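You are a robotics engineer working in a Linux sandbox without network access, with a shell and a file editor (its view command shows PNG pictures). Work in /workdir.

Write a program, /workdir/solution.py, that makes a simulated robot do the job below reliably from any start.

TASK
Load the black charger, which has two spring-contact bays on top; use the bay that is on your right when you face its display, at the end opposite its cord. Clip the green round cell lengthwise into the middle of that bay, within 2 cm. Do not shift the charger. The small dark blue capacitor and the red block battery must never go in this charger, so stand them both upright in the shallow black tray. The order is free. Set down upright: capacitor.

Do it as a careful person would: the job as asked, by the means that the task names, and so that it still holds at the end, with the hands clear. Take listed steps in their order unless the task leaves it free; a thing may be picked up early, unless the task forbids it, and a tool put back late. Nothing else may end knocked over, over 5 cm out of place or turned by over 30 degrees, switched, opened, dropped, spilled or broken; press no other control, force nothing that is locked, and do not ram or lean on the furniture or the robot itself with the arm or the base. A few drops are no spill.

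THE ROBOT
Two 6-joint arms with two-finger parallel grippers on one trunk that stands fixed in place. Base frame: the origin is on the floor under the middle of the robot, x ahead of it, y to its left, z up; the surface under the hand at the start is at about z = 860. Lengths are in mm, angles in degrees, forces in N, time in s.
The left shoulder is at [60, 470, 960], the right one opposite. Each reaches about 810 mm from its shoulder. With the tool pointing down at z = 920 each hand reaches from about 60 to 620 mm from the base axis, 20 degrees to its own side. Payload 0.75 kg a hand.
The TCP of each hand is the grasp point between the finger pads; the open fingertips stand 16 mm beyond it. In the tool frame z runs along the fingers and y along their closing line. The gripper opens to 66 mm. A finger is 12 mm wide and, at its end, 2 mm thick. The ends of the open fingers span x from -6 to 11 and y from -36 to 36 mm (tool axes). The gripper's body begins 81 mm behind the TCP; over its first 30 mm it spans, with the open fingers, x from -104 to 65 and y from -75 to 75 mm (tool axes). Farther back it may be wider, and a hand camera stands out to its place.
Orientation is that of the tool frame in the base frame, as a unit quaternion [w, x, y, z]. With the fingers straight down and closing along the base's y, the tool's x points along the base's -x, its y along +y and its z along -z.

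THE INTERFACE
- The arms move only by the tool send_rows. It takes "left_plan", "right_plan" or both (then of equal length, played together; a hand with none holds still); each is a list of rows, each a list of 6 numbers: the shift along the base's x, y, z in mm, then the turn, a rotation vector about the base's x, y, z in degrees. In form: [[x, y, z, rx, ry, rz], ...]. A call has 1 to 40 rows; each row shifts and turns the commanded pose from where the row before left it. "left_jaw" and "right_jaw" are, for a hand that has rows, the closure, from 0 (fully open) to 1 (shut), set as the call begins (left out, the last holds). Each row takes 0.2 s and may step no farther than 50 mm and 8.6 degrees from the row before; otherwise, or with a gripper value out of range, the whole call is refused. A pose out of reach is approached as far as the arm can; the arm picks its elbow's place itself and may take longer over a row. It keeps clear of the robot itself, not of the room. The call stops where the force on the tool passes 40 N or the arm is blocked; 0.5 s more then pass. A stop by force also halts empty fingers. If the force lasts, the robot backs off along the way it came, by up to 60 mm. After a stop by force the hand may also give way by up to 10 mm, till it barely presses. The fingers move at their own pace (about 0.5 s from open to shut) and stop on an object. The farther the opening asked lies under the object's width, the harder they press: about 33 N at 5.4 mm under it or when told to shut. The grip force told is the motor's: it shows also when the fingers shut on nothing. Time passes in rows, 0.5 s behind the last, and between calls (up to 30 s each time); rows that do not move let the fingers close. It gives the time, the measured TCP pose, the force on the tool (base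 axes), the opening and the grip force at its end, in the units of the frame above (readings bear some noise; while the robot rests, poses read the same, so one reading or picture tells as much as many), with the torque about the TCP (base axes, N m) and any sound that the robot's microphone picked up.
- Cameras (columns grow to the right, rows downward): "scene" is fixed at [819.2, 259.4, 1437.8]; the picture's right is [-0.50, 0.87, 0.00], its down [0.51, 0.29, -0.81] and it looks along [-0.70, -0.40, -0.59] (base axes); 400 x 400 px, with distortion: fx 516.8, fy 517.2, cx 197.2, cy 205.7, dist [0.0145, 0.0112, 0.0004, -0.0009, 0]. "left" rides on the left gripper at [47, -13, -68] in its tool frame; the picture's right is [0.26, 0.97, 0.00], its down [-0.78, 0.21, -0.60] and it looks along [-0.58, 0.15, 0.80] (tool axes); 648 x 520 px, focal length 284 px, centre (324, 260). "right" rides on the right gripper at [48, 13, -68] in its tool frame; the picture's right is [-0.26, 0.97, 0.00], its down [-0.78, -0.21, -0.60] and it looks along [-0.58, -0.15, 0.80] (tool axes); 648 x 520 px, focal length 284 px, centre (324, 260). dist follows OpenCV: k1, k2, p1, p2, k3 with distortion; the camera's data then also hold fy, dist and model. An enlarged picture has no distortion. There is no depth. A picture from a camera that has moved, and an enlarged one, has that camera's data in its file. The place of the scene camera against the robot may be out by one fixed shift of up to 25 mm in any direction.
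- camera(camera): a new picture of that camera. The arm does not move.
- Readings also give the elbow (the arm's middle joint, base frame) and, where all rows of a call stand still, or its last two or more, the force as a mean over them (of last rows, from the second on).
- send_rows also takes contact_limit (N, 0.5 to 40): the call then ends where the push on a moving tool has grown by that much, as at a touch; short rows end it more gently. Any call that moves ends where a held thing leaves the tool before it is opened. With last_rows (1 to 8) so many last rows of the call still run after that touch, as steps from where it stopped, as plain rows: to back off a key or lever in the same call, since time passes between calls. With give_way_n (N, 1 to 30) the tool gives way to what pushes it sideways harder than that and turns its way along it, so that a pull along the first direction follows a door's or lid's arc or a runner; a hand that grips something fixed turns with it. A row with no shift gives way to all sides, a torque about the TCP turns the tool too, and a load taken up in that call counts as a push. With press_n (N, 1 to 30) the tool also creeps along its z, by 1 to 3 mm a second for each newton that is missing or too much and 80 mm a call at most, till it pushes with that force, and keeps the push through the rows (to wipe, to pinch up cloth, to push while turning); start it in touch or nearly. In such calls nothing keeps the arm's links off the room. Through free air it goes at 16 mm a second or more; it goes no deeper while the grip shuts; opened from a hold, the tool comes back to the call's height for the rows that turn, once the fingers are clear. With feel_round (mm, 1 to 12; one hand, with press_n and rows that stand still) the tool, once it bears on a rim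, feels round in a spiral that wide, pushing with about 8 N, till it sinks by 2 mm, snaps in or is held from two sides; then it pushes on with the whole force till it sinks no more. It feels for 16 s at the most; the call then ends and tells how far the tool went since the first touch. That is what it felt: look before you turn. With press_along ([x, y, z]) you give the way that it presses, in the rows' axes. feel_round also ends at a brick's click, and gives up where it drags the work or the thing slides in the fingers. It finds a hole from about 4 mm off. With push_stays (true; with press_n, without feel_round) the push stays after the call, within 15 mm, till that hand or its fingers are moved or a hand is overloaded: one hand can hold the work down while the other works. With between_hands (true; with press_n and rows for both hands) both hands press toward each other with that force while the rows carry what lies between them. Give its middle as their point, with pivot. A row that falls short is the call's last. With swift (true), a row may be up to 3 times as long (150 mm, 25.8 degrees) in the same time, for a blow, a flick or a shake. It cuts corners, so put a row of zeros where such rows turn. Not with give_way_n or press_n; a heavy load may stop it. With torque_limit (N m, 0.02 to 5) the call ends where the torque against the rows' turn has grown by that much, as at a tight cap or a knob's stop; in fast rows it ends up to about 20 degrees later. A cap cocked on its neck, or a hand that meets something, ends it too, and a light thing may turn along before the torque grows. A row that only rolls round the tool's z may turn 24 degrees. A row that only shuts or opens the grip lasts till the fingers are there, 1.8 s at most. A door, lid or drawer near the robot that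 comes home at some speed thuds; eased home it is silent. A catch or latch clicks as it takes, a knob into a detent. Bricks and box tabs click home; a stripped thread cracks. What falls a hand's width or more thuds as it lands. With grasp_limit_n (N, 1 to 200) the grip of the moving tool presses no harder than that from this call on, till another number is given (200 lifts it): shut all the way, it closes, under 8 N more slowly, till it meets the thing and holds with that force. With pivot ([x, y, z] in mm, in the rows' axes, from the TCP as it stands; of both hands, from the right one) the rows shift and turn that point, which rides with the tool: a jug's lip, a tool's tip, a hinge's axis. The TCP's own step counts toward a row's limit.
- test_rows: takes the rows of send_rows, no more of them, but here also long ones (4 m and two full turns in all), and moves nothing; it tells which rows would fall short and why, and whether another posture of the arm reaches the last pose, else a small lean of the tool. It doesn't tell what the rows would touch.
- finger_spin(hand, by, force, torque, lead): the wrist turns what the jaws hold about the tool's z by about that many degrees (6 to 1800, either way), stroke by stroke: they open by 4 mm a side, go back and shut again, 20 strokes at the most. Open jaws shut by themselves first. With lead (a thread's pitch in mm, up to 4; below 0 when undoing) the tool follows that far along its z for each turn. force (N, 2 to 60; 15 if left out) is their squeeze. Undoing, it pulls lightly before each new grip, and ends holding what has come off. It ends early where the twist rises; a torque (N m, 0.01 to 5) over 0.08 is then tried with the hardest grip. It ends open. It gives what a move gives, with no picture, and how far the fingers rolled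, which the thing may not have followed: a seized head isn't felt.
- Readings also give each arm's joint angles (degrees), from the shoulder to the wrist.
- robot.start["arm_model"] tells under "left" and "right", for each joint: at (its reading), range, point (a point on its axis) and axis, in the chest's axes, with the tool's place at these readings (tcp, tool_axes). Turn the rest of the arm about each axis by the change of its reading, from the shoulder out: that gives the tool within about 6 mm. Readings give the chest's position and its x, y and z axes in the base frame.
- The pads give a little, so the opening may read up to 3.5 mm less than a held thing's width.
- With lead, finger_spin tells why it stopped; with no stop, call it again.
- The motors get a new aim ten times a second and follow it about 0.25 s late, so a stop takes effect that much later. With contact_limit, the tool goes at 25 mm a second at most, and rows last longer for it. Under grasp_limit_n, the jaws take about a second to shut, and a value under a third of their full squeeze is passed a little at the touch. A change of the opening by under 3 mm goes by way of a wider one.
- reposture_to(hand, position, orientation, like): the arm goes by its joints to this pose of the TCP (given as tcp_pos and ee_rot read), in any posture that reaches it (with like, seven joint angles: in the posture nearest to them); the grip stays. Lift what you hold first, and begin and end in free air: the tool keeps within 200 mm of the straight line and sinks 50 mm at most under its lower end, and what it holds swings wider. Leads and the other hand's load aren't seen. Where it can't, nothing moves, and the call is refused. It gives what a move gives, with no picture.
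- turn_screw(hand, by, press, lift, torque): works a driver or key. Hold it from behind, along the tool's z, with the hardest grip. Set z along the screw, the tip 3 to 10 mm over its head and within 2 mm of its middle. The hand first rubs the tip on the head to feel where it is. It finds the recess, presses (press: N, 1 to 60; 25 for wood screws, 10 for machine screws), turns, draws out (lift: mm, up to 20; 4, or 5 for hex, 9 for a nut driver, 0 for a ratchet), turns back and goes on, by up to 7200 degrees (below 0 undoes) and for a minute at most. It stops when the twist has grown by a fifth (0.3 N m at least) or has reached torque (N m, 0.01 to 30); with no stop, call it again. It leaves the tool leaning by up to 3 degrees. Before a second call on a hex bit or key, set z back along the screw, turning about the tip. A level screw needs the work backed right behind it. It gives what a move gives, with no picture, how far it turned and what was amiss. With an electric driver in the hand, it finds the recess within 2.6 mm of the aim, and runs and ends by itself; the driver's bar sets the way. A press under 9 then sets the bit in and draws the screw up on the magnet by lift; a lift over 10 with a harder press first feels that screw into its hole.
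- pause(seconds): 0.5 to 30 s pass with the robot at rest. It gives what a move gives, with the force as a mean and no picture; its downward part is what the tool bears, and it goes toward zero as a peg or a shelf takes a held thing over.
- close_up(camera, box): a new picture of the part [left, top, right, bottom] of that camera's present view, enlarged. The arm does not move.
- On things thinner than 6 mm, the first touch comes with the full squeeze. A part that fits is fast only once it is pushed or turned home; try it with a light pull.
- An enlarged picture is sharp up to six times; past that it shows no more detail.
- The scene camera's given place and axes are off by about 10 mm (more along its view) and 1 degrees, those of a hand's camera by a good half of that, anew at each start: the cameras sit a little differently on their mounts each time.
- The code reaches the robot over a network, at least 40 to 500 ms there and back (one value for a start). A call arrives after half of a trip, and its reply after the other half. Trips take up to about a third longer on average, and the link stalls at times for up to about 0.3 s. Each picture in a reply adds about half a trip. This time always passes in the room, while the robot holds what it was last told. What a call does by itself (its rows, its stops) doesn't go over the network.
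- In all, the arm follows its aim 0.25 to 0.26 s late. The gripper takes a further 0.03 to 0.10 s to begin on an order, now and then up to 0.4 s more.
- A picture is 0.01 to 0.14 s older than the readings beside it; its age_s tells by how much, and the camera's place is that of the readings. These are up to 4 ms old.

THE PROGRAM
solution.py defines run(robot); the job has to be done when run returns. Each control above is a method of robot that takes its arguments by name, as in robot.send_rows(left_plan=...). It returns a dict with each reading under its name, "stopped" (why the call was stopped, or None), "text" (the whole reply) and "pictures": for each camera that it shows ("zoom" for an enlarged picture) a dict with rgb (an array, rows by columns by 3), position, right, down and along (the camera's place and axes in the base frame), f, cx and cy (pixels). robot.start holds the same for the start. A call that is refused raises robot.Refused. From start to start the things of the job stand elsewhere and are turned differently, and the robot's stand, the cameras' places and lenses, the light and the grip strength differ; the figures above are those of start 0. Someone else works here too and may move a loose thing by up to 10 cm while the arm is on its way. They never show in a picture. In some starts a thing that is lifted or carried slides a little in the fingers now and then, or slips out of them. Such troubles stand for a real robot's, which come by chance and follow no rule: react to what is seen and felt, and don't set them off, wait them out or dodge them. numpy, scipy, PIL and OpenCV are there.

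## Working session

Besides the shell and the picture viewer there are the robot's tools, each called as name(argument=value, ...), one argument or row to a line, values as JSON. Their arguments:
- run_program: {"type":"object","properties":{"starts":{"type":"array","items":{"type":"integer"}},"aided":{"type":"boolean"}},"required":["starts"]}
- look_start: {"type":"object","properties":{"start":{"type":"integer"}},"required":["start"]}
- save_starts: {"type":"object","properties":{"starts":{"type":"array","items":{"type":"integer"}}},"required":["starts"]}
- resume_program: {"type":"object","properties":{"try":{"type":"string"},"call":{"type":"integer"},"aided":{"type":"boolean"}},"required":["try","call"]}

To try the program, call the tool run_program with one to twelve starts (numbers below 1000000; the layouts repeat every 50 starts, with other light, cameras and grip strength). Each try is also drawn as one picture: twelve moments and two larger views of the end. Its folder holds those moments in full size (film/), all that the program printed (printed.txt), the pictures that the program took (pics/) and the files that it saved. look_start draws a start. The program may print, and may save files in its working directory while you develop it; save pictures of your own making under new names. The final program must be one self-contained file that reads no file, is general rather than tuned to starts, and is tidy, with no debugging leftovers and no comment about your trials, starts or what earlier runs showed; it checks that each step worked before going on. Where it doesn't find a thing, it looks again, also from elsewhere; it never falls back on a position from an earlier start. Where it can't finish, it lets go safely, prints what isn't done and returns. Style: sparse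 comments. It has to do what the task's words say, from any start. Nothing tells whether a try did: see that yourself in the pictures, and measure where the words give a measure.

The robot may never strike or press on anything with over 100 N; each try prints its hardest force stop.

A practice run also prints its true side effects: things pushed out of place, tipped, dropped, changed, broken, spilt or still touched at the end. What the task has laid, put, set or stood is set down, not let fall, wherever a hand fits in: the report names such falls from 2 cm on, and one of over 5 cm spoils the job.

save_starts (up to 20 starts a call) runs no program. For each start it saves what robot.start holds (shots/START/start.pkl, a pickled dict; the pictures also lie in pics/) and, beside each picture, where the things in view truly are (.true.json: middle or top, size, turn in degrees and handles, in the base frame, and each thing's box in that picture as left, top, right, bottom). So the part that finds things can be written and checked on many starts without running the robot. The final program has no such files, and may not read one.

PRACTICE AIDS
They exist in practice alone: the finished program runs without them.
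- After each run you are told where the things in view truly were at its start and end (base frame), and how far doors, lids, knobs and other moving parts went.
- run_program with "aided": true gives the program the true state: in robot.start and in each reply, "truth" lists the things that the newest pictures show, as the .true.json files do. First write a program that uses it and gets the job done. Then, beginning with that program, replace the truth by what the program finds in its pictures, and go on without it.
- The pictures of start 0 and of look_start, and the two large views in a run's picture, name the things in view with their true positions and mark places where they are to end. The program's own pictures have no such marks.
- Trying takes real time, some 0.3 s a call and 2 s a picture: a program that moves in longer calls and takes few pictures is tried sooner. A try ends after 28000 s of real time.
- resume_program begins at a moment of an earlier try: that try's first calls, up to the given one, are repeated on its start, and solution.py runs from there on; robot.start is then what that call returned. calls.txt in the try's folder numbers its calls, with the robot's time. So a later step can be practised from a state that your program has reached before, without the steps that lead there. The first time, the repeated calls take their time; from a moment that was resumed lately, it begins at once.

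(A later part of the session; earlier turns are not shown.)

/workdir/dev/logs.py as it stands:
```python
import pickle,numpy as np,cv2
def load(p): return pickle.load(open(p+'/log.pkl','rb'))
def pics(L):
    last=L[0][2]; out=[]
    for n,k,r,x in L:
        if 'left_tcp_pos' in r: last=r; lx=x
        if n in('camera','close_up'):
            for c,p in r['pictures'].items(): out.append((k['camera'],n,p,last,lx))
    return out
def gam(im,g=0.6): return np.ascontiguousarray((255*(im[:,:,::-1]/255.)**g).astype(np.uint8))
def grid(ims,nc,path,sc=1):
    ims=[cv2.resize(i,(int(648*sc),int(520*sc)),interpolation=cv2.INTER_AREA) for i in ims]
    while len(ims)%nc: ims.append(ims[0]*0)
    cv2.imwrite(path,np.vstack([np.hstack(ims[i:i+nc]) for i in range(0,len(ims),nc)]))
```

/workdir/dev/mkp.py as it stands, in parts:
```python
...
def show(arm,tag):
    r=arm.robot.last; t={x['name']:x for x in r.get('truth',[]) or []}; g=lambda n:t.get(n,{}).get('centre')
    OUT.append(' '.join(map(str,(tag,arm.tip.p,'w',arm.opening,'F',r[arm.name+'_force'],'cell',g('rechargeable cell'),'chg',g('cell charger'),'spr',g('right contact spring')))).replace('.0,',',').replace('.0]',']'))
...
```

```bash
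cd /workdir; cat src/60*.py
```

```text
# ---------------------------------------------------------------- looking and calibrating

CRUISE = TABLE + 100


def finger_edges(opening):
    samples = []
    for side in (1, -1):
        near, ridge, far, _, _, ridge_top, far_top, _ = finger(opening, side, 32)
        inside = (ridge_top + far_top) / 2
        samples += along(near, far, "dark", inside, 1.0, 1.5)
        samples += along(ridge, ridge_top, "dark", inside, 2) + along(far, far_top, "dark", inside, 2)
    return samples


class Clutter:
    """How high anything may stand at each place: what no picture has shown to be air over the bare bench."""

    corner, step, levels = np.array([140, -580]), 4, np.array([3, 9, 16, 24, 32, 40, 48])

    def __init__(self):
        self.points = np.stack([level_grid(self.corner, (640, 580), TABLE + z, self.step) for z in self.levels])
        self.empty = np.zeros(self.points.shape[:3], bool)

    def carve(self, view):
        bare = cv2.morphologyEx(np.uint8(view.mask("bench")), cv2.MORPH_CLOSE, np.ones((3, 3), np.uint8))
        bare = cv2.erode(bare * (view.hidden == 0), cv2.getStructuringElement(cv2.MORPH_ELLIPSE, (13, 13)))
        self.empty |= view.sample(bare, view.project(np.vstack(self.points)), 0).reshape(self.empty.shape) > 0.5

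    def heights(self, boxes):
        """The map, without the places that known boxes account for."""
        heights = (~self.empty * (self.levels[:, None, None] + 4.0)).max(axis=0)
        for box in boxes:
            heights[box.distance(self.points[0] * [1, 1, 0] + Z * (box.top - 1)) < 8] = 0
        return heights

    def read(self, heights, points):
        cells = np.int32((points[..., :2] - self.corner) / self.step + 0.5)
        cells = np.clip(cells, 0, np.array(heights.shape[::-1]) - 1)
        return heights[cells[..., 1], cells[..., 0]]


class Room:
    """The cameras, and one Kalman filter for the arms' joint errors and the places of charger and tray."""

    def __init__(self, robot):
        self.robot = robot
        self.arms = [Arm(robot, name) for name in HANDS]
        self.charger, self.tray = Charger(), Tray()
        self.state = np.zeros(30)
        for arm, first in zip(self.arms, (0, 12)):
            arm.slot = slice(first, first + 12)
            arm.errors = self.state[arm.slot]
        for fixture, first in ((self.charger, 24), (self.tray, 27)):
            fixture.slot = slice(first, first + 3)
            fixture.place = self.state[fixture.slot]
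        self.table = {name: table_colour(picture["rgb"]) for name, picture in robot.start["pictures"].items()}
        self.things, self.busy = [Battery(), Capacitor(), Cell()], None
        self.forget()

    def forget(self):
        self.state[:], self.clutter, self.uncarved = 0, Clutter(), []
        self.doubt = np.diag(np.square([1.3, 1.3, 1.3, 3, 3, 3, 1.5, 1.5, 1.5, 0.5, 0.5, 0.5] * 2 + [200] * 6))
        self.charger.known = self.tray.known = False
        for thing in self.things:
            thing.pose, thing.approaches = None, []

    def look(self, arm=None, box=None, at_load=False):
        name = arm.name if arm else "scene"
        if box is None:
            picture = self.robot.camera(camera=name)["pictures"][name]
        else:
            picture = self.robot.close_up(camera=name, box=box)["pictures"]["zoom"]
        if self.table[name] is None:
            self.table[name] = table_colour(picture["rgb"])
        table = 170 * TABLE_TINT if self.table[name] is None else self.table[name]
        view = View(picture, arm.tip @ arm.mount if arm else camera_pose(picture), table)
        view.arm = arm
        if arm:
            view.q = arm.q
            for side, part in itertools.product((1, -1), (finger, knuckle)):
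                view.hide(arm.tip(part(arm.opening, side)), view.f / 110)
            if arm.load and not at_load:
                view.hide(arm.tip(arm.held(arm.load.body)), view.f / 50)
            self.uncarved += [view] * (box is None)
        return view

    def zoom(self, view, points, margin, at_load=False):
        pixels = view.project(points)
        low, high = pixels.min(axis=0), pixels.max(axis=0)
        share = np.clip(((high - low + 2 * margin * view.scale(points.mean(axis=0))) / view.size).max(), 1 / 6, 1)
        half = share * view.size / 2
        middle = np.clip((low + high) / 2, half, view.size - half)
        return self.look(view.arm, [int(round(v)) for v in np.r_[middle - half, middle + half]], at_load)

    def nearest_arm(self, point):
        return min(self.arms, key=lambda arm: np.linalg.norm(point - arm.shoulder) - 40 * (arm is self.busy))

    def travel(self, arm, goal):
        """Takes a hand to a pose by way of the free air, once the other is out of the way. An empty hand opens."""
        if self.busy not in (None, arm):
            self.park(self.busy)
        self.busy = arm
        tip, goals = arm.tip, []
        if np.linalg.norm((goal.p - tip.p)[:2]) > 15 or np.linalg.norm(tip.step_to(goal)[3:]) > 15:
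            goals = [arm.above(pose, CRUISE - pose.p[2]) for pose in (tip, goal) if pose.p[2] < CRUISE - 15]
        goals = [pose for pose in goals if arm.solve(pose) is not None]
        arm.move(*goals, goal, **({} if arm.load else arm.jaw(FULL_OPENING)))

    def park(self, arm):
        self.travel(arm, Pose((250, 380 * arm.sign, CRUISE + 70), DOWN))
        self.busy = None

    def vantage(self, arm, point, yaw, distance=200.0):
        hinge = unit(np.cross(point - arm.shoulder, Z))
        for lean, change in itertools.product((0, 10, 20, 30, 40, 50), (0, 20)):
            rotation = turn(hinge * lean) @ turn(Z * (yaw + change)) @ DOWN
            pose = Pose(point - rotation @ (arm.mount.p + distance * unit([-0.26, 0.09 * arm.sign, 0.96])), rotation)
            pose.p[2] = max(pose.p[2], CRUISE - 10)
            if arm.posture(pose.p, rotation)[0] < LONGEST_STRETCH - 15 and arm.solve(pose) is not None:
                return pose
        return None

    def align_camera(self, arm):
        """Finds the camera's true place on the hand from the outline of the fingers."""
        for y, yaw in ((400, 0), (330, -50), (200, 40), (120, -90)):
            self.travel(arm, Pose((240, y * arm.sign, CRUISE), turn(Z * yaw * arm.sign) @ DOWN))
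            fingers, doubt, shares = Pose(), np.diag(np.square([8, 8, 8, 0.7, 0.7, 0.7])), []
            for opening, reaches in ((FULL_OPENING, [16, 10, 5, 2, 1]), (24, [3, 2, 1, 0.6])):
                if opening < FULL_OPENING:
                    arm.grip(opening, rows=3)
                view, edges = self.look(arm), finger_edges(arm.opening)
                self.uncarved.pop()
                view.pose, view.hidden[:] = arm.mount, 0
                fit = fit_edges(view, fingers, lambda eye: edges, doubt, reaches)
                fingers, doubt = fit.pose, np.linalg.inv(np.linalg.inv(doubt) + fit.information)
                shares.append(fit.share)
            if min(shares) > 0.75:
                arm.mount = fingers.inverse() @ arm.mount
                return
        raise Trouble(f"the {arm.name} camera doesn't show its fingers clearly")

    def slack(self, arm, point):
        """The doubt (mm, degrees) that an arm's unknown errors leave in the pose of something seen at a point."""
        if arm is None:
            return np.array([20, 20, 15, 1.5, 1.5, 1.5])
        seen = arm.tip.inverse() @ Pose(point)
        steps = [Pose(point).step_to(arm.tip_at(arm.q, arm.errors + d) @ seen) for d in 0.1 * np.eye(12)]
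        slopes = np.transpose(steps) / 0.1
        return np.sqrt(np.diag(slopes @ self.doubt[arm.slot, arm.slot] @ slopes.T))

    def learn(self, fixture, view, fit):
        """Takes a sighting into the filter; tells whether it agreed with a level thing on the bench.

        Only a full view may give the fixture a new place."""
        arm, seen = view.arm, view.pose.inverse() @ fit.pose
        weight = fit.information @ np.linalg.inv(np.eye(6) + np.diag(fixture.blur ** 2) @ fit.information)

        def miss(state):
            return fixture.pose_at(state[fixture.slot]).step_to(arm.tip_at(view.q, state[arm.slot]) @ arm.mount @ seen)

        for moved in [False] * fixture.known + [True] * (fit.count > fixture.least_count):
            start, doubt = self.state.copy(), self.doubt.copy()
            if moved:
                start[fixture.slot] = *fit.pose.p[:2], heading(fit.pose.R[:, 0])
                doubt[fixture.slot], doubt[:, fixture.slot] = 0, 0
                doubt[fixture.slot, fixture.slot] = 200 ** 2 * np.eye(3)
            state, prior = start.copy(), np.linalg.inv(doubt)
            for _ in range(4):
                error = miss(state)
                slopes = np.array([miss(state + d) - error for d in 0.01 * np.eye(30)]).T / 0.01
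                information = prior + slopes.T @ weight @ slopes
                state -= np.linalg.solve(information, slopes.T @ weight @ error + prior @ (state - start))
            surprise = miss(state) @ weight @ miss(state) + (state - start) @ prior @ (state - start)
            if surprise < (40 if fit.share > 0.8 else 15):
                self.state[:], self.doubt, fixture.known = state, np.linalg.inv(information), True
                return True
        return False

    def unsettle(self, fixture):
        self.doubt[fixture.slot, fixture.slot] += np.eye(3)

    def candidates(self, fixture, view):
        """Where a fixture may be in a view. The other one looks much like it, so its place is left out."""
        other = self.tray if fixture is self.charger else self.charger
        return [pose for pose in fixture.search(view) if not other.covers(pose.p, 35)][:3]

    def sight(self, arm, fixture, expected):
        """Measures a fixture from where the hand is; tells whether it was seen near the expected point."""
        view = self.look(arm)
        spots = [fixture.pose] * fixture.known
        spots += [pose for pose in self.candidates(fixture, view) if np.linalg.norm(pose.p - expected) < 140]
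        for spot in spots[:3]:
            close = self.zoom(view, spot(fixture.body), 22)
            fits = [fixture.fit(close, guess, self.slack(arm, spot.p)) for guess in fixture.guesses(close, spot)]
            for fit in sorted(fits, key=lambda fit: -fit.count):
                pinned = np.linalg.eigvalsh(fit.information[:2, :2])[0] > 2 and fit.count > fixture.least_count / 2
                if pinned and fit.share > fixture.least_share and self.learn(fixture, close, fit):
                    return True
        return False

    def view_fixture(self, arm, fixture, point, yaw, distance=200.0):
        pose = self.vantage(arm, point, yaw * arm.sign, distance)
        if pose is None:
            return False
        self.travel(arm, pose)
        return self.sight(arm, fixture, point)

    def find_fixture(self, arm, fixture):
        hints = [fixture.pose] * fixture.known + self.candidates(fixture, self.look())
        sweep = [fixture.pose_at((x, y * arm.sign, 0)) for y in (0, 150, 300, -150) for x in (440, 300)]
        for hint in hints + sweep:
            if any(self.view_fixture(arm, fixture, hint.p, yaw, 230) for yaw in ((0, -60) if hint in hints else (0,))):
                return
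        raise Trouble(f"the {fixture.name} wasn't found")

    def calibrate(self):
        left, right = self.arms
        self.forget()
        self.busy = right
        for arm, near, far in ((left, self.charger, self.tray), (right, self.tray, self.charger)):
            self.align_camera(arm)
            self.find_fixture(arm, near)
            for yaw, distance in ((65, 210), (-90, 185)):
                self.view_fixture(arm, near, near.pose.p, yaw, distance)
            hints = [far.pose] if far.known else self.candidates(far, self.look())[:1]
            for hint in hints:
                self.view_fixture(arm, far, hint.p, -60, 280)

    def heights(self):
        while self.uncarved:
            view = self.uncarved.pop()
            view.pose = view.arm.tip_at(view.q) @ view.arm.mount
            self.clutter.carve(view)
        known = [Box(thing.pose, thing.low, thing.high) for thing in self.things if thing.pose is not None]
        return self.clutter.heights(known + [self.charger.box, self.tray.box])

    def floors(self, view, pixel):
        on_deck = self.charger.covers(view.on_level(pixel, self.charger.floor + 7), 8)
        in_tray = self.tray.covers(view.on_level(pixel, self.tray.floor + 12), 5)
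        return [self.tray.floor if in_tray else TABLE] + [self.charger.floor, self.charger.floor - 5] * bool(on_deck)

    def by_wall(self, point):
        return any(fixture.covers(point, 28) and not fixture.covers(point, -inside)
                   for fixture, inside in ((self.tray, 26), (self.charger, 0)))

    def patches(self, thing, view, anywhere):
        """Where a thing may be in a view, as sets of points; those near its last known place come first."""
        patches = [view.on_level(pixels, TABLE + 12) for pixels in thing.blobs(view)]
        if thing.pose is None:
            return patches
        gaps = [np.linalg.norm(patch.mean(axis=0) - thing.pose.p) for patch in patches]
        last = [thing.pose(thing.body)] if min(gaps, default=99) > 30 and view.sees(thing.pose.p)[0] else []
        near = [patch for patch, gap in zip(patches, gaps) if gap < 140]
        return last + near + [patch for patch, gap in zip(patches, gaps) if gap >= 140 and anywhere]

    def spot(self, arm, thing, view=None, anywhere=True):
        """Looks for a thing from where a camera is, and notes its pose; at a new place it has to show whole."""
        view = view or self.look(arm)
        for patch in self.patches(thing, view, anywhere)[:4]:
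            close, point = self.zoom(view, patch, 20), patch.mean(axis=0)
            blobs, middle = thing.blobs(close), close.project(point)
            if not blobs:
                continue
            blob = min(blobs, key=lambda blob: np.linalg.norm(blob - middle, axis=1).mean())
            floors, slack, likely = self.floors(close, blob.mean(axis=0)), self.slack(arm, point), []
            if self.charger.floor in floors:
                slack = slack + [0, 0, 3, 8, 8, 0]
                if isinstance(thing, Cell):
                    likely = [self.charger.in_bay(*rest) for rest in ((0, 0), (5.5, 14), (3.5, -7))]
            may_lean = self.by_wall(close.on_level(blob.mean(axis=0), TABLE + 22))
            pose = thing.match(close, blob, floors, slack, likely, may_lean)
            if pose and (close.shows_whole(blob) or thing.pose and np.linalg.norm(pose.p - thing.pose.p) < 30):
                thing.pose = pose
                return True
        return False

    def spot_others(self, arm, thing, view):
        for other in self.things:
            if other is not thing:
                self.spot(arm, other, view, anywhere=False)

    def search(self, thing):
        """Looks for a thing with a hand's camera: from where it is, from over the likeliest place, then all over."""
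        if self.busy and self.spot(self.busy, thing):
            return
        self.spot(None, thing)
        points = [np.array([x, y, TABLE]) for y in (60, 220, -100, 380, -260, -420) for x in (290, 450)]
        if thing.pose is not None:
            points = [thing.pose.p] + sorted(points, key=lambda point: np.linalg.norm(point - thing.pose.p))
        for yaw, point in itertools.product((0, -80), points):
            arm = self.nearest_arm(point)
            pose = self.vantage(arm, point, yaw * arm.sign, 230)
            if pose is not None:
                self.travel(arm, pose)
                if self.spot(arm, thing):
                    return
        thing.pose = None
        raise Trouble(f"the {thing.name} wasn't found")
```

View /workdir/runs/046_start71044/film.png

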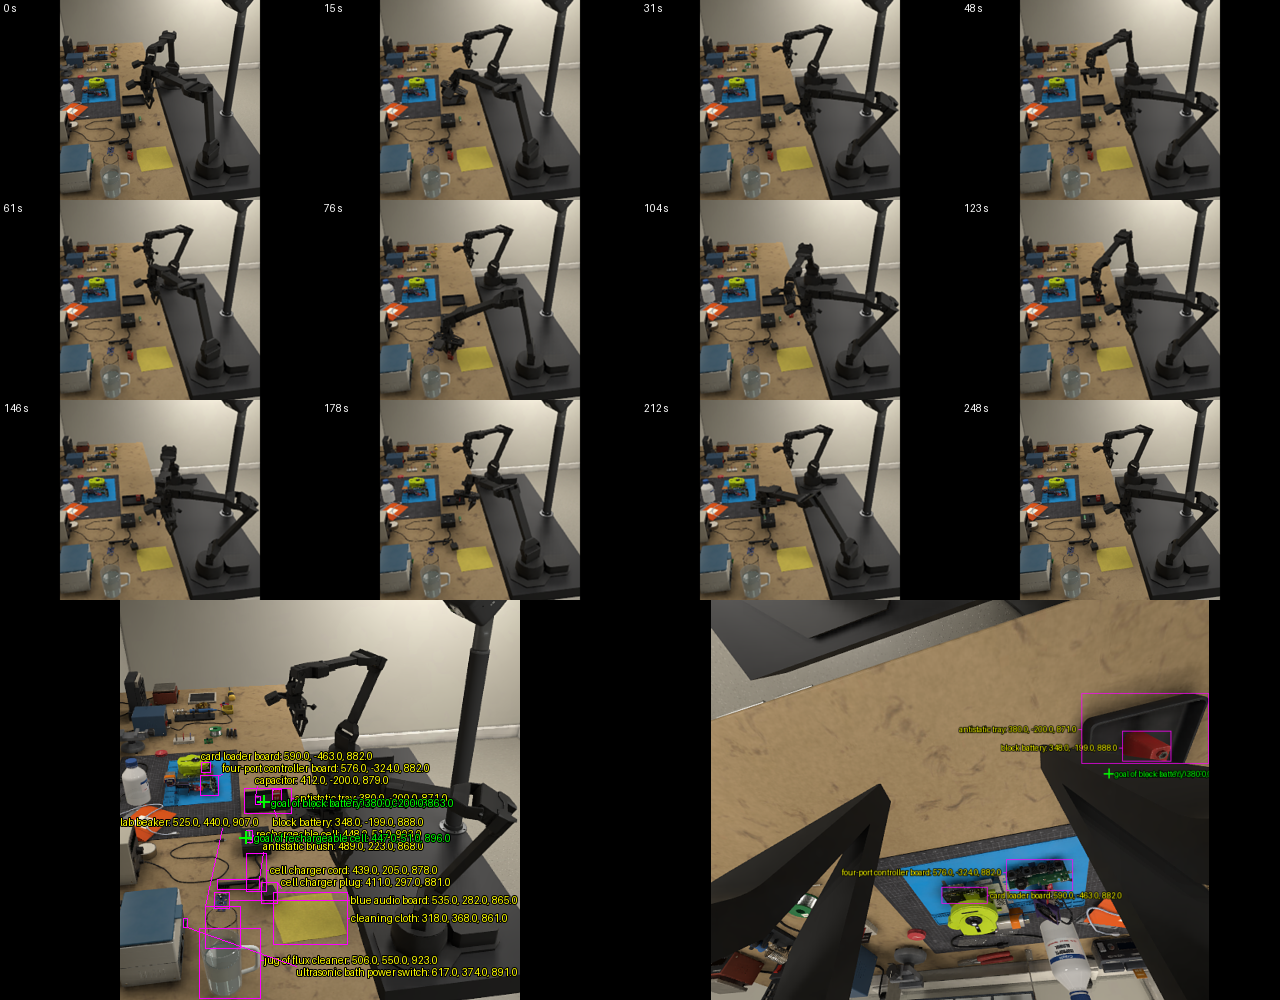

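```bash
cd /workdir; cat dev/show.py; sed -n 1,200p runs/046_start71044/calls.txt | cut -c1-170 | awk 'NR>55 && NR<130'; ls runs/046_start71044/pics | head -150 | tr '\n' ' '
```

```text
exec(open('dev/env.py').read())
run=sorted(glob.glob('runs/%s*'%sys.argv[1]))[0]; R={r['n']:r for r in records(run)}
ims=[]
for n in map(int,sys.argv[2:]):
    im=gam(rgb(R[n]),0.7); im=cv2.resize(im,(648,520)); label(im,str(n)+R[n]['cam'][0]); ims.append(im)
grid(ims,3 if len(ims)>4 else 2,'pics/show.png',0.75 if len(ims)>4 else 1)
56 66.0 s close_up
57 66.4 s camera
58 66.5 s close_up
59 70.5 s send_rows
60 70.7 s camera
61 70.8 s close_up
62 72.5 s send_rows
63 72.6 s camera
64 72.8 s close_up
65 74.9 s send_rows
66 76.3 s send_rows
67 77.7 s send_rows
68 77.8 s camera
69 78.0 s close_up
70 83.9 s send_rows
71 84.0 s camera
72 84.2 s close_up
73 84.4 s close_up
74 84.7 s close_up
75 86.4 s send_rows
76 88.0 s send_rows
77 90.1 s send_rows
78 91.7 s send_rows
79 93.1 s send_rows
80 93.2 s camera
81 93.4 s close_up
82 98.2 s send_rows
83 101.8 s send_rows
84 101.9 s camera
85 102.1 s close_up
86 102.4 s close_up
87 102.7 s close_up
88 104.4 s send_rows
89 104.5 s camera
90 104.7 s close_up
91 106.7 s send_rows
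92 107.5 s send_rows
93 108.4 s send_rows
94 109.2 s send_rows
95 110.6 s send_rows
96 112.1 s send_rows
97 112.2 s camera
98 112.4 s close_up
99 116.8 s send_rows
100 116.9 s camera
101 117.2 s close_up
102 117.5 s camera
103 117.7 s close_up
104 119.5 s send_rows
105 120.9 s send_rows
106 123.4 s send_rows
107 125.0 s send_rows
108 126.4 s send_rows
109 126.6 s camera
110 126.8 s close_up
111 127.3 s camera
112 127.5 s close_up
113 127.8 s camera
114 128.0 s close_up
115 128.2 s camera
116 128.3 s close_up
117 131.1 s send_rows
118 133.9 s send_rows
119 134.1 s camera
120 134.3 s close_up
121 134.5 s close_up
122 138.1 s send_rows
123 142.3 s send_rows
124 142.4 s camera
125 142.6 s close_up
126 142.9 s close_up
127 144.5 s send_rows
128 144.6 s camera
129 144.8 s close_up
000_left.json 000_left.png 000_right.json 000_right.png 000_scene.json 000_scene.png 004_left.json 004_left.png 006_left.json 006_left.png 007_scene.json 007_scene.png 009_left.json 009_left.png 010_zoom.json 010_zoom.png 013_left.json 013_left.png 014_zoom.json 014_zoom.png 017_left.json 017_left.png 018_zoom.json 018_zoom.png 019_scene.json 019_scene.png 021_left.json 021_left.png 022_zoom.json 022_zoom.png 026_right.json 026_right.png 028_right.json 028_right.png 029_scene.json 029_scene.png 031_right.json 031_right.png 032_zoom.json 032_zoom.png 035_right.json 035_right.png 036_zoom.json 036_zoom.png 039_right.json 039_right.png 040_zoom.json 040_zoom.png 042_right.json 042_right.png 043_zoom.json 043_zoom.png 044_right.json 044_right.png 045_zoom.json 045_zoom.png 046_right.json 046_right.png 047_zoom.json 047_zoom.png 048_zoom.json 048_zoom.png 050_zoom.json 050_zoom.png 051_scene.json 051_scene.png 052_zoom.json 052_zoom.png 056_left.json 056_left.png 057_zoom.json 057_zoom.png 058_zoom.json 058_zoom.png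 059_left.json 059_left.png 060_scene.json 060_scene.png 061_zoom.json 061_zoom.png 063_left.json 063_left.png 064_zoom.json 064_zoom.png 065_left.json 065_left.png 066_zoom.json 066_zoom.png 069_left.json 069_left.png 070_zoom.json 070_zoom.png 072_left.json 072_left.png 073_zoom.json 073_zoom.png 078_left.json 078_left.png 079_zoom.json 079_zoom.png 082_left.json 082_left.png 083_zoom.json 083_zoom.png 084_zoom.json 084_zoom.png 085_zoom.json 085_zoom.png 092_left.json 092_left.png 093_zoom.json 093_zoom.png 097_right.json 097_right.png 098_zoom.json 098_zoom.png 099_zoom.json 099_zoom.png 100_zoom.json 100_zoom.png 103_right.json 103_right.png 104_zoom.json 104_zoom.png 112_right.json 112_right.png 113_zoom.json 113_zoom.png 116_right.json 116_right.png 117_zoom.json 117_zoom.png 118_right.json 118_right.png 119_zoom.json 119_zoom.png 126_right.json 126_right.png 127_zoom.json 127_zoom.png 128_right.json 128_right.png 129_zoom.json 129_zoom.png 130_right.json 130_right.png 131_zoom.json 131_zoom.png 132_scene.json 132_scene.png 
```

```bash
cd /workdir; cat src/50*.py; cat dev/mk.py; cat dev/none.py; cat dev/sl.sh
```

```text
# ---------------------------------------------------------------- the three loose things

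LYING = turn(Y * 90)
STRADDLE = 8.0


class Thing:
    """Its z runs from its foot to its silver end. `paint` is its coloured body, `metal` what stands out of that,
    and `bare` are points, with their normals, that don't have its colour."""

    def __init__(self):
        self.pose, self.relays, self.approaches = None, 0, []
        self.presses, self.felt_home, self.clipped, self.set_down = 0, False, False, False

    @property
    def upright(self):
        return self.pose.R[2, 2] > 0.95

    def bottom(self, pose):
        return pose(np.vstack([self.paint, self.metal]))[:, 2].min()

    @property
    def body(self):
        return box_corners(self.low, self.high)

    def edges(self, eye):
        return outline(self.paint, eye, self.channel, 1.5)

    def blobs(self, view):
        """Pixels of each patch of its colour that has about its size, the best match first."""
        mask = np.uint8(view.mask(self.colour) & (view.hidden == 0))
        gap = int(1.5 * view.scale(view.on_level(view.size / 2, TABLE))) * 2 + 1
        _, labels, stats, centres = cv2.connectedComponentsWithStats(cv2.dilate(mask, np.ones((gap, gap), np.uint8)))
        found = []
        for label in np.argsort(-stats[1:, 4])[:60] + 1:
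            pixels = np.float32(np.argwhere((labels == label) & (mask > 0))[:, ::-1] + 0.5)
            point = view.on_level(centres[label], TABLE + 10)
            share = cv2.contourArea(cv2.convexHull(pixels)) / view.scale(point) ** 2 / self.area
            if len(pixels) > 8 and 0.12 < share < 4 and 130 < point[0] < 600 and abs(point[1]) < 600:
                found.append((abs(np.log(share)), pixels))
        return [pixels for _, pixels in sorted(found, key=lambda blob: blob[0])]

    def shine(self, view, pose):
        """How well the parts without its colour show as such; 0 where none is in sight."""
        points, normals = pose(self.bare[:, :3]), self.bare[:, 3:] @ pose.R.T
        points = points[(np.sum(unit(view.pose.p - points) * normals, axis=1) > 0.33) & view.sees(points)]
        if len(points) < 2:
            return 0.0
        colours = view.sample(view.rgb, view.project(points)[None], 1)
        bare = coloured("pale", colours) if isinstance(self, Cell) else ~coloured(self.colour, colours)
        return 2 * np.mean(bare) - 0.9

    def glitter(self, view, pose):
        """How much fine detail shows where its metal stands out; 0 where that is out of sight."""
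        scale = view.scale(pose.p)
        metal, body = (view.silhouette(pose(part)) for part in (self.metal, self.paint))
        rim, in_front = np.ones((int(scale) * 2 + 1,) * 2, np.uint8), (view.pose.p - pose.p) @ pose.R[:, 2] > 0
        metal = (metal > 0) & (cv2.dilate(body | view.hidden, rim) <= cv2.erode(body, rim) * in_front)
        busy = np.sum(view.detail[metal] > 0.02) / max(metal.sum(), 1)
        return (2 * min(busy / self.detail, 1) - 1) * min(metal.sum() / scale ** 2 / 40, 1)

    def match(self, view, pixels, floors, slack, likely=(), may_lean=False):
        """The resting pose that best explains a patch of its colour, or None; `likely` poses are always tried."""
        shown = cv2.fillConvexPoly(np.zeros_like(view.hidden), cv2.convexHull(np.int32(pixels)), 1)
        clear = view.hidden[::3, ::3] == 0
        shown = (shown[::3, ::3] > 0) & clear
        middle = 3 * np.argwhere(shown).mean(axis=0)[::-1]

        def drawn(pose):
            return (view.silhouette(pose(self.paint))[::3, ::3] > 0) & clear

        def overlap(pose):
            body = drawn(pose)
            return np.sum(body & shown) / np.sum(body | shown)

        def centred(rotation, level):
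            pose = Pose(view.on_level(middle, level), rotation)
            body = np.argwhere(drawn(pose))
            return pose.moved(pose.p - view.on_level(3 * body.mean(axis=0)[::-1], level)) if len(body) else pose

        def likeliest(rests, levels):
            poses = [centred(turn(Z * yaw) @ rest, level - self.bottom(Pose(R=rest)))
                     for level in levels for rest, yaws in rests for yaw in yaws]
            return sorted(poses, key=lambda pose: -overlap(pose) - 0.05 * self.shine(view, pose))[:6]

        slopes = [(turn(Y * tilt) @ rest, yaws) for rest, yaws in self.rests if abs(rest[2, 2]) < 0.5
                  for tilt in (-50, -28, 28, 50)]
        leaning = likeliest(slopes, floors[:1]) if may_lean else []
        results = []
        for guess in likeliest(self.rests, floors) + [centred(pose.R, pose.p[2]) for pose in likely] + leaning:
            leans = guess in leaning
            spread = slack * [0, 0, 1, 1, 1, 0] + ([5, 5, 2, 10, 10, 15] if leans else [5, 5, 1, 0.3, 0.3, 15])
            fit = fit_edges(view, guess, self.edges, spread, [4, 2.5, 1.5, 1])
            pose = fit.pose
            fits = fit.share > 0.6 + 0.15 * leans and fit.count > 12 and overlap(pose) > 0.5
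            if fits and view.sees(pose(self.paint)).mean() > 0.6:
                expected = sum(np.linalg.norm(pose.p - other.p) < 8 and pose.R[:, 2] @ other.R[:, 2] > 0.9
                               for other in [*likely, self.pose] if other)
                signs = self.shine(view, pose) + self.glitter(view, pose) + expected - leans
                results.append((overlap(pose) + fit.share + 0.15 * signs, pose))
        return max(results, key=lambda result: result[0], default=(0, None))[1]


class Grasp:
    """The tip's pose in a thing's frame: `swing` from end-on, and `depth` past the point `level` on its axis."""

    def __init__(self, swing, level, depth, width, spare, spin=0, roll=0, cost=0.0):
        rotation = turn(Z * spin) @ turn(Y * swing) @ DOWN @ turn(Z * roll)
        self.pose, self.width = Pose(Z * level + rotation[:, 2] * depth, rotation), width
        self.opening, self.cost = width + spare, cost + 1.5 * (spare < 12)


def side_on(swings, reach):
    """Swing, level and depth of grasps on a lying thing, with the lowest corner of the tips `reach` below its axis."""
    return [(side * swing, 0, (reach - 5 * abs(np.cos(np.radians(swing)))) / np.sin(np.radians(swing)))
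            for swing in swings for side in (1, -1)]


def near_wall(sides, end):
    """Narrow, shallow grasps along a lying thing; `sides` are its widths, each with its spin."""
    return [Grasp(swing, level, depth, width, 7, spin, cost=12) for swing, _, depth in side_on((70, 90, 110), 1)
            for level in (-end, 0, end) for width, spin in sides]


def over_ends(level, length, spins=(0,), cost=10):
    return [Grasp(90, level, 3, length, 11, spin, roll, cost) for spin in spins for roll in (90, -90)]


def straddle(swing):
    """The tip's pose in the cell's frame with the corners of both fingers on the middle of its back."""
    rotation = turn(Y * swing) @ DOWN
    corner = min((5 * side * rotation[:, 0] for side in (1, -1)), key=lambda corner: corner[0] * swing)
    return Pose((5.75 * np.sign(swing), 0, 0) - corner * (abs(swing) != 90), rotation)


def facing(normal, points):
    return np.c_[points, np.tile(normal, (len(points), 1))]


class Cell(Thing):
    name, colour, channel, area = "cell", "green", "green", 550
    paint = np.vstack([ring(6.6, -25.1), ring(7, -24.6), ring(7, 14.5)])
    low, high = np.array([-7, -7, -25]), np.array([7, 7, 25])
    bare = np.vstack([np.c_[ring(7, z, 16), ring(1, 0, 16)] for z in (17, 21)])
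    metal, detail = np.vstack([ring(6, 17), ring(6, 23)]), 0.4
    rests = [(LYING, range(0, 360, 15))]
    turns = [turn(Z * spin) for spin in range(0, 360, 5)]
    grasps = [Grasp(*hold, 14, spare, cost=cost) for reach, cost in ((4.5, 0), (3, 0.8), (1, 4))
              for hold in side_on(range(50, 131, 10), reach) for spare in (16, 8)]
    grasps += [Grasp(swing, level, depth, 14, 12, cost=5)
               for swing, _, depth in side_on((70, 90, 110), 3) for level in (-14, 14)]
    last_resorts = near_wall([(14, 0)], 20) + over_ends(0, 50)
    straddles = [straddle(side * swing) for swing in range(50, 131, 10) for side in (1, -1)]

    def edges(self, eye):
        band = ring(7, 14.5)
        samples = [sample for sample in super().edges(eye) if sample[0][2] < 14]
        for a, b in zip(band, np.roll(band, 1, axis=0)):
            if unit((a + b) * [1, 1, 0]) @ unit(eye - a) > 0.3:
                samples += along(a, b, "green", (a + b) / 2 - Z, 1.0, 0)
        return samples


class Capacitor(Thing):
    name, colour, channel, area = "capacitor", "blue", "grey", 330
    paint, disc = np.vstack([ring(7.8, -12.3), ring(7.8, 11.6), ring(7.05, 12.3)]), ring(6.2, 12.2)
    low, high = np.array([-7.7, -7.7, -12.3]), np.array([7.7, 7.7, 18.7])
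    bare = facing(Z, ring(4, 12.2, 12))
    metal, detail = np.vstack([ring(4.5, 13.5), ring(4.5, 18.5)]), 0.25
    rests = [(np.eye(3), [0]), (LYING, range(0, 360, 15))]
    turns, stances = [turn(Z * spin) for spin in range(0, 360, 10)], [np.eye(3)]
    holds = [(swing, 2, 5) for swing in range(-30, 31, 15)] + [(swing, 3, 2) for swing in (-50, -45, -40, 40, 45, 50)]
    grasps = [Grasp(*hold, 15, spare) for hold in holds + side_on((70, 90, 110), 4.5) for spare in (20, 9)]
    grasps += [Grasp(swing, 6, 3, 15, 14, cost=0.7) for swing in range(-30, 31, 15)]
    last_resorts = near_wall([(15, 0)], 8) + over_ends(3, 28, cost=25)

    def edges(self, eye):
        rim = outline(self.disc, eye, "light", 1.5) if unit(eye - 12 * Z)[2] > 0.3 else []
        return super().edges(eye) + rim


class Battery(Thing):
    name, colour, channel, area = "battery", "red", "red", 1000
    paint = np.vstack([rounded_rectangle(12.85, 8.7, 2.9, z) for z in (-22, 22)])
    low, high = np.array([-13, -9, -22]), np.array([13, 9, 26])
    bare = np.vstack([facing(Z, ring(1.5, 25.5, 4) + X * x) for x in (-6.4, 6.4)]
                     + [facing(side, np.linspace((-8, 0, 16), (8, 0, 16), 8) + 8.7 * side) for side in (Y, -Y)])
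    metal, detail = box_corners((-10, -3, 23), (10, 3, 26)), 0.4
    rests = [(rest, range(0, 180, 15)) for rest in (np.eye(3), DOWN)]
    rests += [(LYING @ turn(Z * spin), range(0, 360, 15)) for spin in (0, 90)]
    turns, stances = [np.eye(3), turn(Z * 180)], [turn(Z * yaw) for yaw in range(0, 180, 15)]
    holds = [(swing, 6, 6) for swing in range(-30, 31, 15)] + [(swing, 4, 3) for swing in (-50, -45, -40, 40, 45, 50)]
    grasps = [Grasp(*hold, width, spare, spin) for hold in holds + side_on((70, 90, 110), 6)
              for width, spin in ((17.5, 0), (26, 90)) for spare in (20, 9)]
    last_resorts = near_wall([(17.5, 0), (26, 90)], 17) + over_ends(2, 47, range(0, 180, 15))
import sys,glob,base64,zlib
parts=[open(f).read() for f in sorted(glob.glob('src/*.py'))]
src=''.join(parts)
for a,b in (('print(trouble)','report(trouble)'),('surprise = miss','surprise = self.surprise = miss'),('        if not np.isfinite(cost):','        self.cost = cost\n        if not np.isfinite(cost):'),('        score, pose = max(fits','        self.fits = fits\n        score, pose = max(fits')):
    assert a in src,a
    src=src.replace(a,b)
parts=[src,open('dev/rec.py').read()]
if len(sys.argv)>2: parts.append('SNAP=%r\n'%base64.b64encode(zlib.compress(open(sys.argv[2],'rb').read())).decode())
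parts.append(open(sys.argv[1]).read())
open('solution.py','w').write(''.join(parts)); compile(''.join(parts),'s','exec')

#!/bin/bash
awk -v A=$2 -v B=$3 '/^HOME/{if(p)print;next} {p=($2>=A && $2<=B)} p' runs/$1/notes.txt | grep -v "False$" | cut -c1-${4:-170}
```

```bash
cd /workdir; python3 - <<'E'
import cv2,numpy as np
d='runs/046_start71044/pics/'
ims=[]
for n in ('069_left','072_left','078_left','082_left','092_left','065_left'):
    im=cv2.imread(d+n+'.png'); im=(255*(im/255.)**0.7).astype(np.uint8); cv2.putText(im,n,(5,25),0,0.8,(0,255,255),2); ims.append(im)
cv2.imwrite('pics/show.png',np.vstack([np.hstack(ims[:3]),np.hstack(ims[3:])]))
E
```

```text
(no output)
```

View /workdir/pics/show.png

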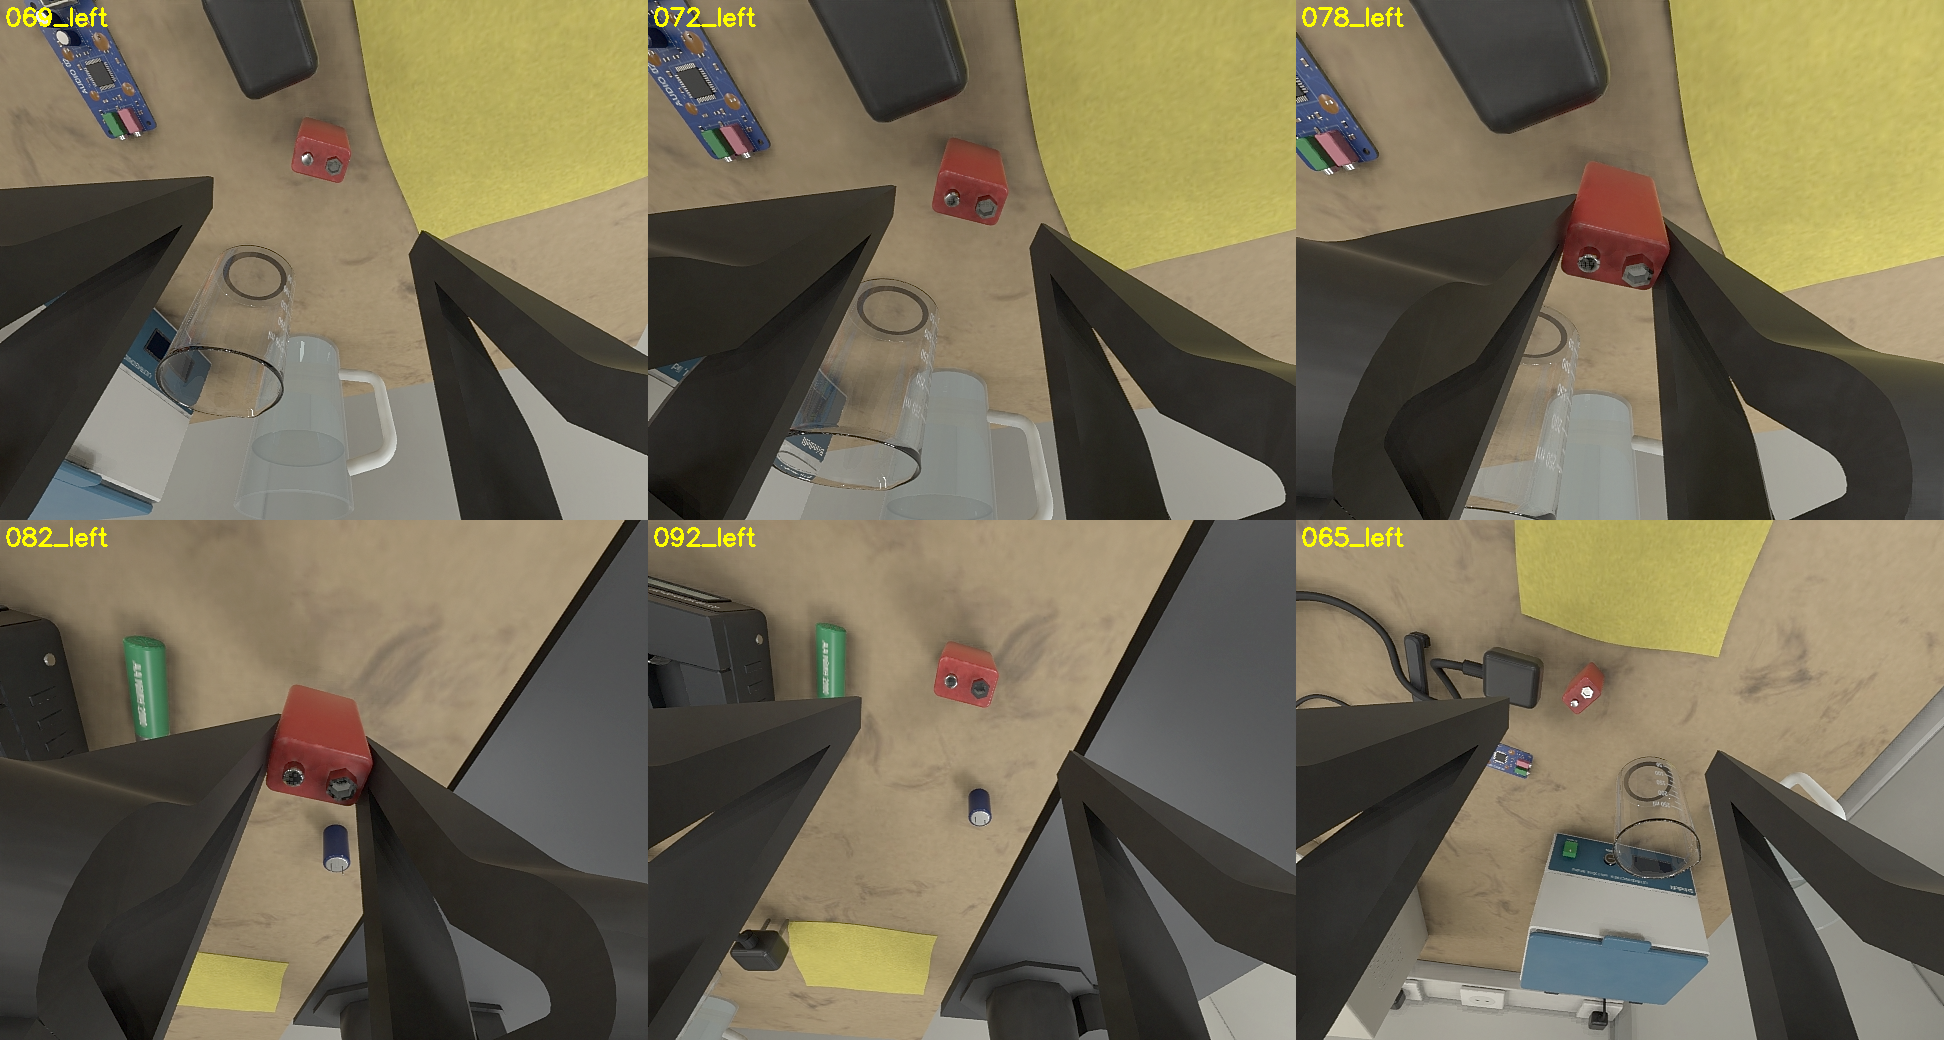

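```bash
cd /workdir; cat dev/rec.py; cat dev/env.py; ls dev
```

```text
# ======== practice recorder
import pickle, time
np.set_printoptions(precision=1, suppress=True, linewidth=170)
WATCH = {'cell charger': 'CHARGER', 'antistatic tray': 'TRAY'}; REC = []; TRUTH = {}; NOTES = []
def note(*a):
    NOTES.append(' '.join(str(x) for x in a))
class Spy:
    def __init__(s, robot):
        s.robot, s.start, s.Refused, s.n, s.t = robot, robot.start, robot.Refused, 0, 0; s.take(robot.start)
    holding = False
    def take(s, r):
        if 'left_grip_force' in r: s.was, s.holding = s.holding, max(r['left_grip_force'], r['right_grip_force']) > 10
        for t in r.get('truth', []) or []:
            if 'centre' in t:
                o = TRUTH.get(t['name']); key = lambda t: (t['centre'], t.get('yaw'), t.get('tilt'))
                if o and key(o) != key(t) and (t['name'] in WATCH or t['name'] not in NAMES.values() and not any(w in t['name'] for w in ('spring', 'bay', 'cord', 'tray')) and np.abs(np.subtract(o['centre'], t['centre'])).max() > 1.5 or t['name'] in NAMES.values() and np.abs(np.subtract(o['centre'], t['centre'])).max() > 2.5 and not s.holding): note('    ~', s.n, WATCH.get(t['name'], t['name']), *np.int32(t['centre']), 'yaw', t.get('yaw'), 'tilt', t.get('tilt'))
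                TRUTH[t['name']] = t
        s.t = r.get('time_s', s.t); s.last = r
    def __getattr__(s, name):
        def f(**k):
            r = getattr(s.robot, name)(**k); s.n += 1; s.take(r)
            if r.get('stopped'): note('  STOP', s.n, r['stopped'])
            if name == 'send_rows':
                s.reply = r
                for line in r['text'].splitlines():
                    if 'sound' in line.lower() or 'click' in line or 'thud' in line: note('  SOUND', s.n, line)
            return r
        return f
_look = Room.look
def look(self, arm=None, box=None, at_load=False):
    v = _look(self, arm, box, at_load); pic = list(self.robot.last['pictures'].values())[0]; v.index = len(REC)
    REC.append(dict(n=self.robot.n, cam=arm.name if arm else 'scene', pic={k: x for k, x in pic.items() if k != 'rgb'}, pose=(v.pose.p, v.pose.R), table=self.table[arm.name if arm else 'scene'],
        tip=(arm.tip.p, arm.tip.R) if arm else None, opening=arm.opening if arm else None, q=arm.q if arm else None, truth=dict(TRUTH), zoom=box is not None, state=self.state.copy()))
    return v
Room.look = look
_learn = Room.learn
def learn(self, fixture, view, fit):
    before = fixture.pose.step_to(fit.pose); ok = _learn(self, fixture, view, fit)
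    note('learn', self.robot.n, view.arm.name, fixture.name, 'share %.2f' % fit.share, fit.count, 'miss', before, 'surprise %.1f' % self.surprise, ok, fixture.place)
    return ok
Room.learn = learn
def finish():
    pickle.dump(REC, open('rec.pkl', 'wb')); open('notes.txt', 'w').write('\n'.join(NOTES) + '\n')
NAMES = {'cell': 'rechargeable cell', 'capacitor': 'capacitor', 'battery': 'block battery', 'charger': 'cell charger', 'tray': 'antistatic tray'}
def tr(name):
    t = TRUTH.get(NAMES[name]); return None if t is None else {k: v for k, v in t.items() if k not in ('name', 'box', 'size', 'handles')}
def tp(name):
    t = TRUTH.get(NAMES[name]); return np.full(3, np.nan) if t is None else np.array(t['centre'])
def ds(p): return '%s y%d p%d r%d' % (p.p, heading(-p.R[:, 0]), np.degrees(np.arcsin(p.R[2, 0])), np.degrees(np.arcsin(p.R[2, 1])))
def wrap(cls, name, after):
    f = getattr(cls, name)
    def g(self, *a, **k):
        r = f(self, *a, **k); after(self, r, *a, **k); return r
    setattr(cls, name, g)
wrap(Room, 'spot', lambda s, r, arm, t, view=None, **k: note('spot', s.robot.n, arm.name if arm else 'scene', t.name, r, *((t.pose.p, 'z', t.pose.R[:, 2], 'err', t.pose.p - tp(t.name)) if r else ())))
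wrap(Planner, 'plan', lambda s, r: note('PLAN', s.room.robot.n, s.thing.name, r[0].name, 'open', r[1].opening, ds(r[2]), r[3].kind, 'cost %.1f' % s.cost))
wrap(Planner, 'route', lambda s, r, *a: note('route', s.room.robot.n, ds(r[0]), '>', ds(r[1]), r[2]))
wrap(Arm, 'settle', lambda s, r, goal, *a, **k: note('settle', s.robot.n, s.tip.step_to(goal), 'F', np.array(s.robot.reply[s.name + '_force'])))
wrap(Arm, 'grip', lambda s, r, *a, **k: note('grip', s.robot.n, s.opening, s.robot.reply[s.name + '_grip_force'], ds(s.tip)))
wrap(Job, 'check_hold', lambda s, r, arm: note('hold', s.room.robot.n, 'share', ' '.join('%.2f' % f[0] for f in s.fits), arm.held.p, 'z', arm.held.R[:, 2] * 57.3, 'err', arm.tip(arm.held.p) - tp(arm.load.name), 'w', arm.opening))

def snapshot(job, name):
    room = job.room; st = room.robot.start; P = lambda p: None if p is None else (p.p, p.R); room.heights()
    start = {k: v for k, v in st.items() if k not in ('pictures', 'text', 'truth')}
    start['pictures'] = {c: dict(p, rgb=np.zeros((6, 6, 3), np.uint8)) for c, p in st['pictures'].items()}
    d = dict(start=start, n=room.robot.n, table=room.table, state=room.state, doubt=room.doubt, empty=np.packbits(room.clutter.empty), things=[P(t.pose) for t in room.things],
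             busy=room.busy and room.arms.index(room.busy), arms=[(P(a.mount), a.play_side, a.load and room.things.index(a.load), P(a.held), a.q, a.opening) for a in room.arms])
    pickle.dump(d, open(name + '.pkl', 'wb')); note('SNAPSHOT', name, room.robot.n)
def restore(robot, text):
    import base64, zlib
    d = pickle.loads(zlib.decompress(base64.b64decode(text))); robot.start = d['start']; robot.n = d['n']; P = lambda p: None if p is None else Pose(*p)
    job = Job(robot); room = job.room; room.table = d['table']; room.state[:] = d['state']; room.doubt = d['doubt']; room.charger.known = room.tray.known = True
    room.clutter.empty[:] = np.unpackbits(d['empty'])[:room.clutter.empty.size].reshape(room.clutter.empty.shape)
    for t, p in zip(room.things, d['things']): t.pose = P(p)
    room.busy = None if d['busy'] is None else room.arms[d['busy']]
    for a, (m, ps, l, h, q, o) in zip(room.arms, d['arms']): a.mount, a.play_side, a.load, a.held, a.q, a.opening = P(m), ps, None if l is None else room.things[l], P(h), q, o
    return job

wrap(Job, 'arrived', lambda s, r, t: note('ARRIVED' if r else 'not yet', s.room.robot.n, t.name, s.fixture_for(t).pose.inverse()(t.pose.p), t.pose.R[:, 2] * 57.3, 'true', tp(t.name) - tp(s.fixture_for(t).name), (tr(t.name) or {}).get('foot_top_z')))
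wrap(Planner, 'plan_press', lambda s, r: note('PRESS', s.room.robot.n, r[0].name, ds(r[1]), 'stretch %d' % r[0].posture(r[1].p, r[1].R)[0]))
wrap(Arm, 'play', lambda s, r, path, push=None, **k: push is not None and note('push', s.robot.n, push, s.tip.p, np.array(s.robot.reply[s.name + '_force']), 'w', s.opening, s.robot.reply[s.name + '_grip_force'], 'true', tp('cell') - tp('charger')))
wrap(Job, 'push_home', lambda s, r, arm, home, inward, rise: note('HOME', r, home.p, 'rise %.1f' % rise))
_lg = Job.let_go
def let_go(s, arm, gap):
    c = s.room.charger
    if c.covers(arm.tip.p): note('LAY', s.room.robot.n, 'model', c.pose.inverse()(s.room.things[2].pose.p), 'true', tp('cell') - tp('charger'), (tr('cell') or {}).get('foot_top_z'))
    _lg(s, arm, gap)
Job.let_go = let_go
_print = print
def print(*a):
    note('PRINT', *a); _print(*a)
def report(t):
    import traceback
    print('TROUBLE', RB[0].n, str(t)[:110]) if isinstance(t, Trouble) else (note(traceback.format_exc()), print('BUG', repr(t)), abort())
RB = []
class Abort(BaseException): pass
def abort(): raise Abort()
_run = run
def run(robot):
    robot = Spy(robot); RB[:] = [robot]
    try: _run(robot)
    except Abort: pass
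    except Exception:
        import traceback; note(traceback.format_exc()); _print('CRASH')
    finally: note('END', robot.n, robot.t); finish()
import sys,glob,time,json; sys.path.insert(0,'dev')
from logs import *
for f in sorted(glob.glob('src/*.py')): exec(compile(open(f).read(),f,'exec'))
np.set_printoptions(precision=2,suppress=True,linewidth=170)
def draw(im,view,pose,samples,col=(0,0,255)):
    for u in view.project(pose([s[0] for s in samples])):
        cv2.circle(im,tuple(((u-.5)*16).astype(int)),24,col,-1,cv2.LINE_AA,4)
def hull(im,view,P,col=(0,0,255)):
    cv2.polylines(im,[cv2.convexHull(np.int32(np.clip(view.project(P),-4000,4000)))],True,col,1)
def label(im,t): cv2.putText(im,t,(5,30),0,0.9,(0,255,255),2)
def records(run):
    R=pickle.load(open(run+'/rec.pkl','rb')); files=sorted(f for f in glob.glob(run+'/pics/*.png') if not f.split('/')[-1].startswith('000'))
    files=files[len(files)-len(R):]
    for r,f in zip(R,files): r['file']=f
    return R
def rgb(r): return cv2.imread(r['file'])[:,:,::-1]
def view_of(r,pose=None):
    p=dict(r['pic'],rgb=rgb(r)); v=View(p,pose or Pose(*r['pose']),r['table'])
    if r['tip']:
        for side,part in itertools.product((1,-1),(finger,knuckle)): v.hide(Pose(*r['tip'])(part(r['opening'],side)),v.f/110)
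    return v

def hide_green(v):
    m=np.uint8(v.mask('green'))*(v.hidden==0); n,l,st,_=cv2.connectedComponentsWithStats(np.uint8(m))
    if n>1 and st[1:,4].max()>300:
        k=1+st[1:,4].argmax(); v.hidden|=cv2.dilate(np.uint8(l==k),np.ones((21,21),np.uint8))
    return v
a1.py
a10.py
a11.py
a12.py
a2.py
a3.py
a4.py
a5.py
a6.py
a7.py
a8.py
a9.py
b1.py
b10.py
b11.py
b2.py
b3.py
b4.py
b5.py
b6.py
b7.py
b8.py
b9.py
base.py
c1.py
c2.py
c3.py
c4.py
c5.py
c6.py
cell.sh
charger.py
d1.py
d2.py
d3.py
d4.py
e10.py
e11.py
e12.py
e13.py
e14.py
e15.py
e16.py
e17.py
e2.py
e20.py
e3.py
e4.py
e5.py
e6.py
e7.py
e8.py
e9.py
ed.py
ends1.pkl
ends2.pkl
env.py
err.pkl
f1.py
f2.py
f3.pkl
f3.py
f4.py
f5.py
f6.py
f7.py
final_v1.py
final_v2.py
final_v3.py
fing.pkl
kin.py
lay.pkl
logs.py
m1.png
m2.png
m3.png
mk.py
mkp.py
mont.py
none.py
o1.py
p1.py
p2.py
p3.py
p4.py
rec.py
rep.py
show.py
sightings.pkl
sl.sh
src_v1
src_v10
src_v2
src_v3
src_v4
src_v5
src_v6
src_v7
src_v8
src_v9
summ.py
summ2.py
t.png
t1.py
t2.py
t3.py
t4.py
tile.py
```

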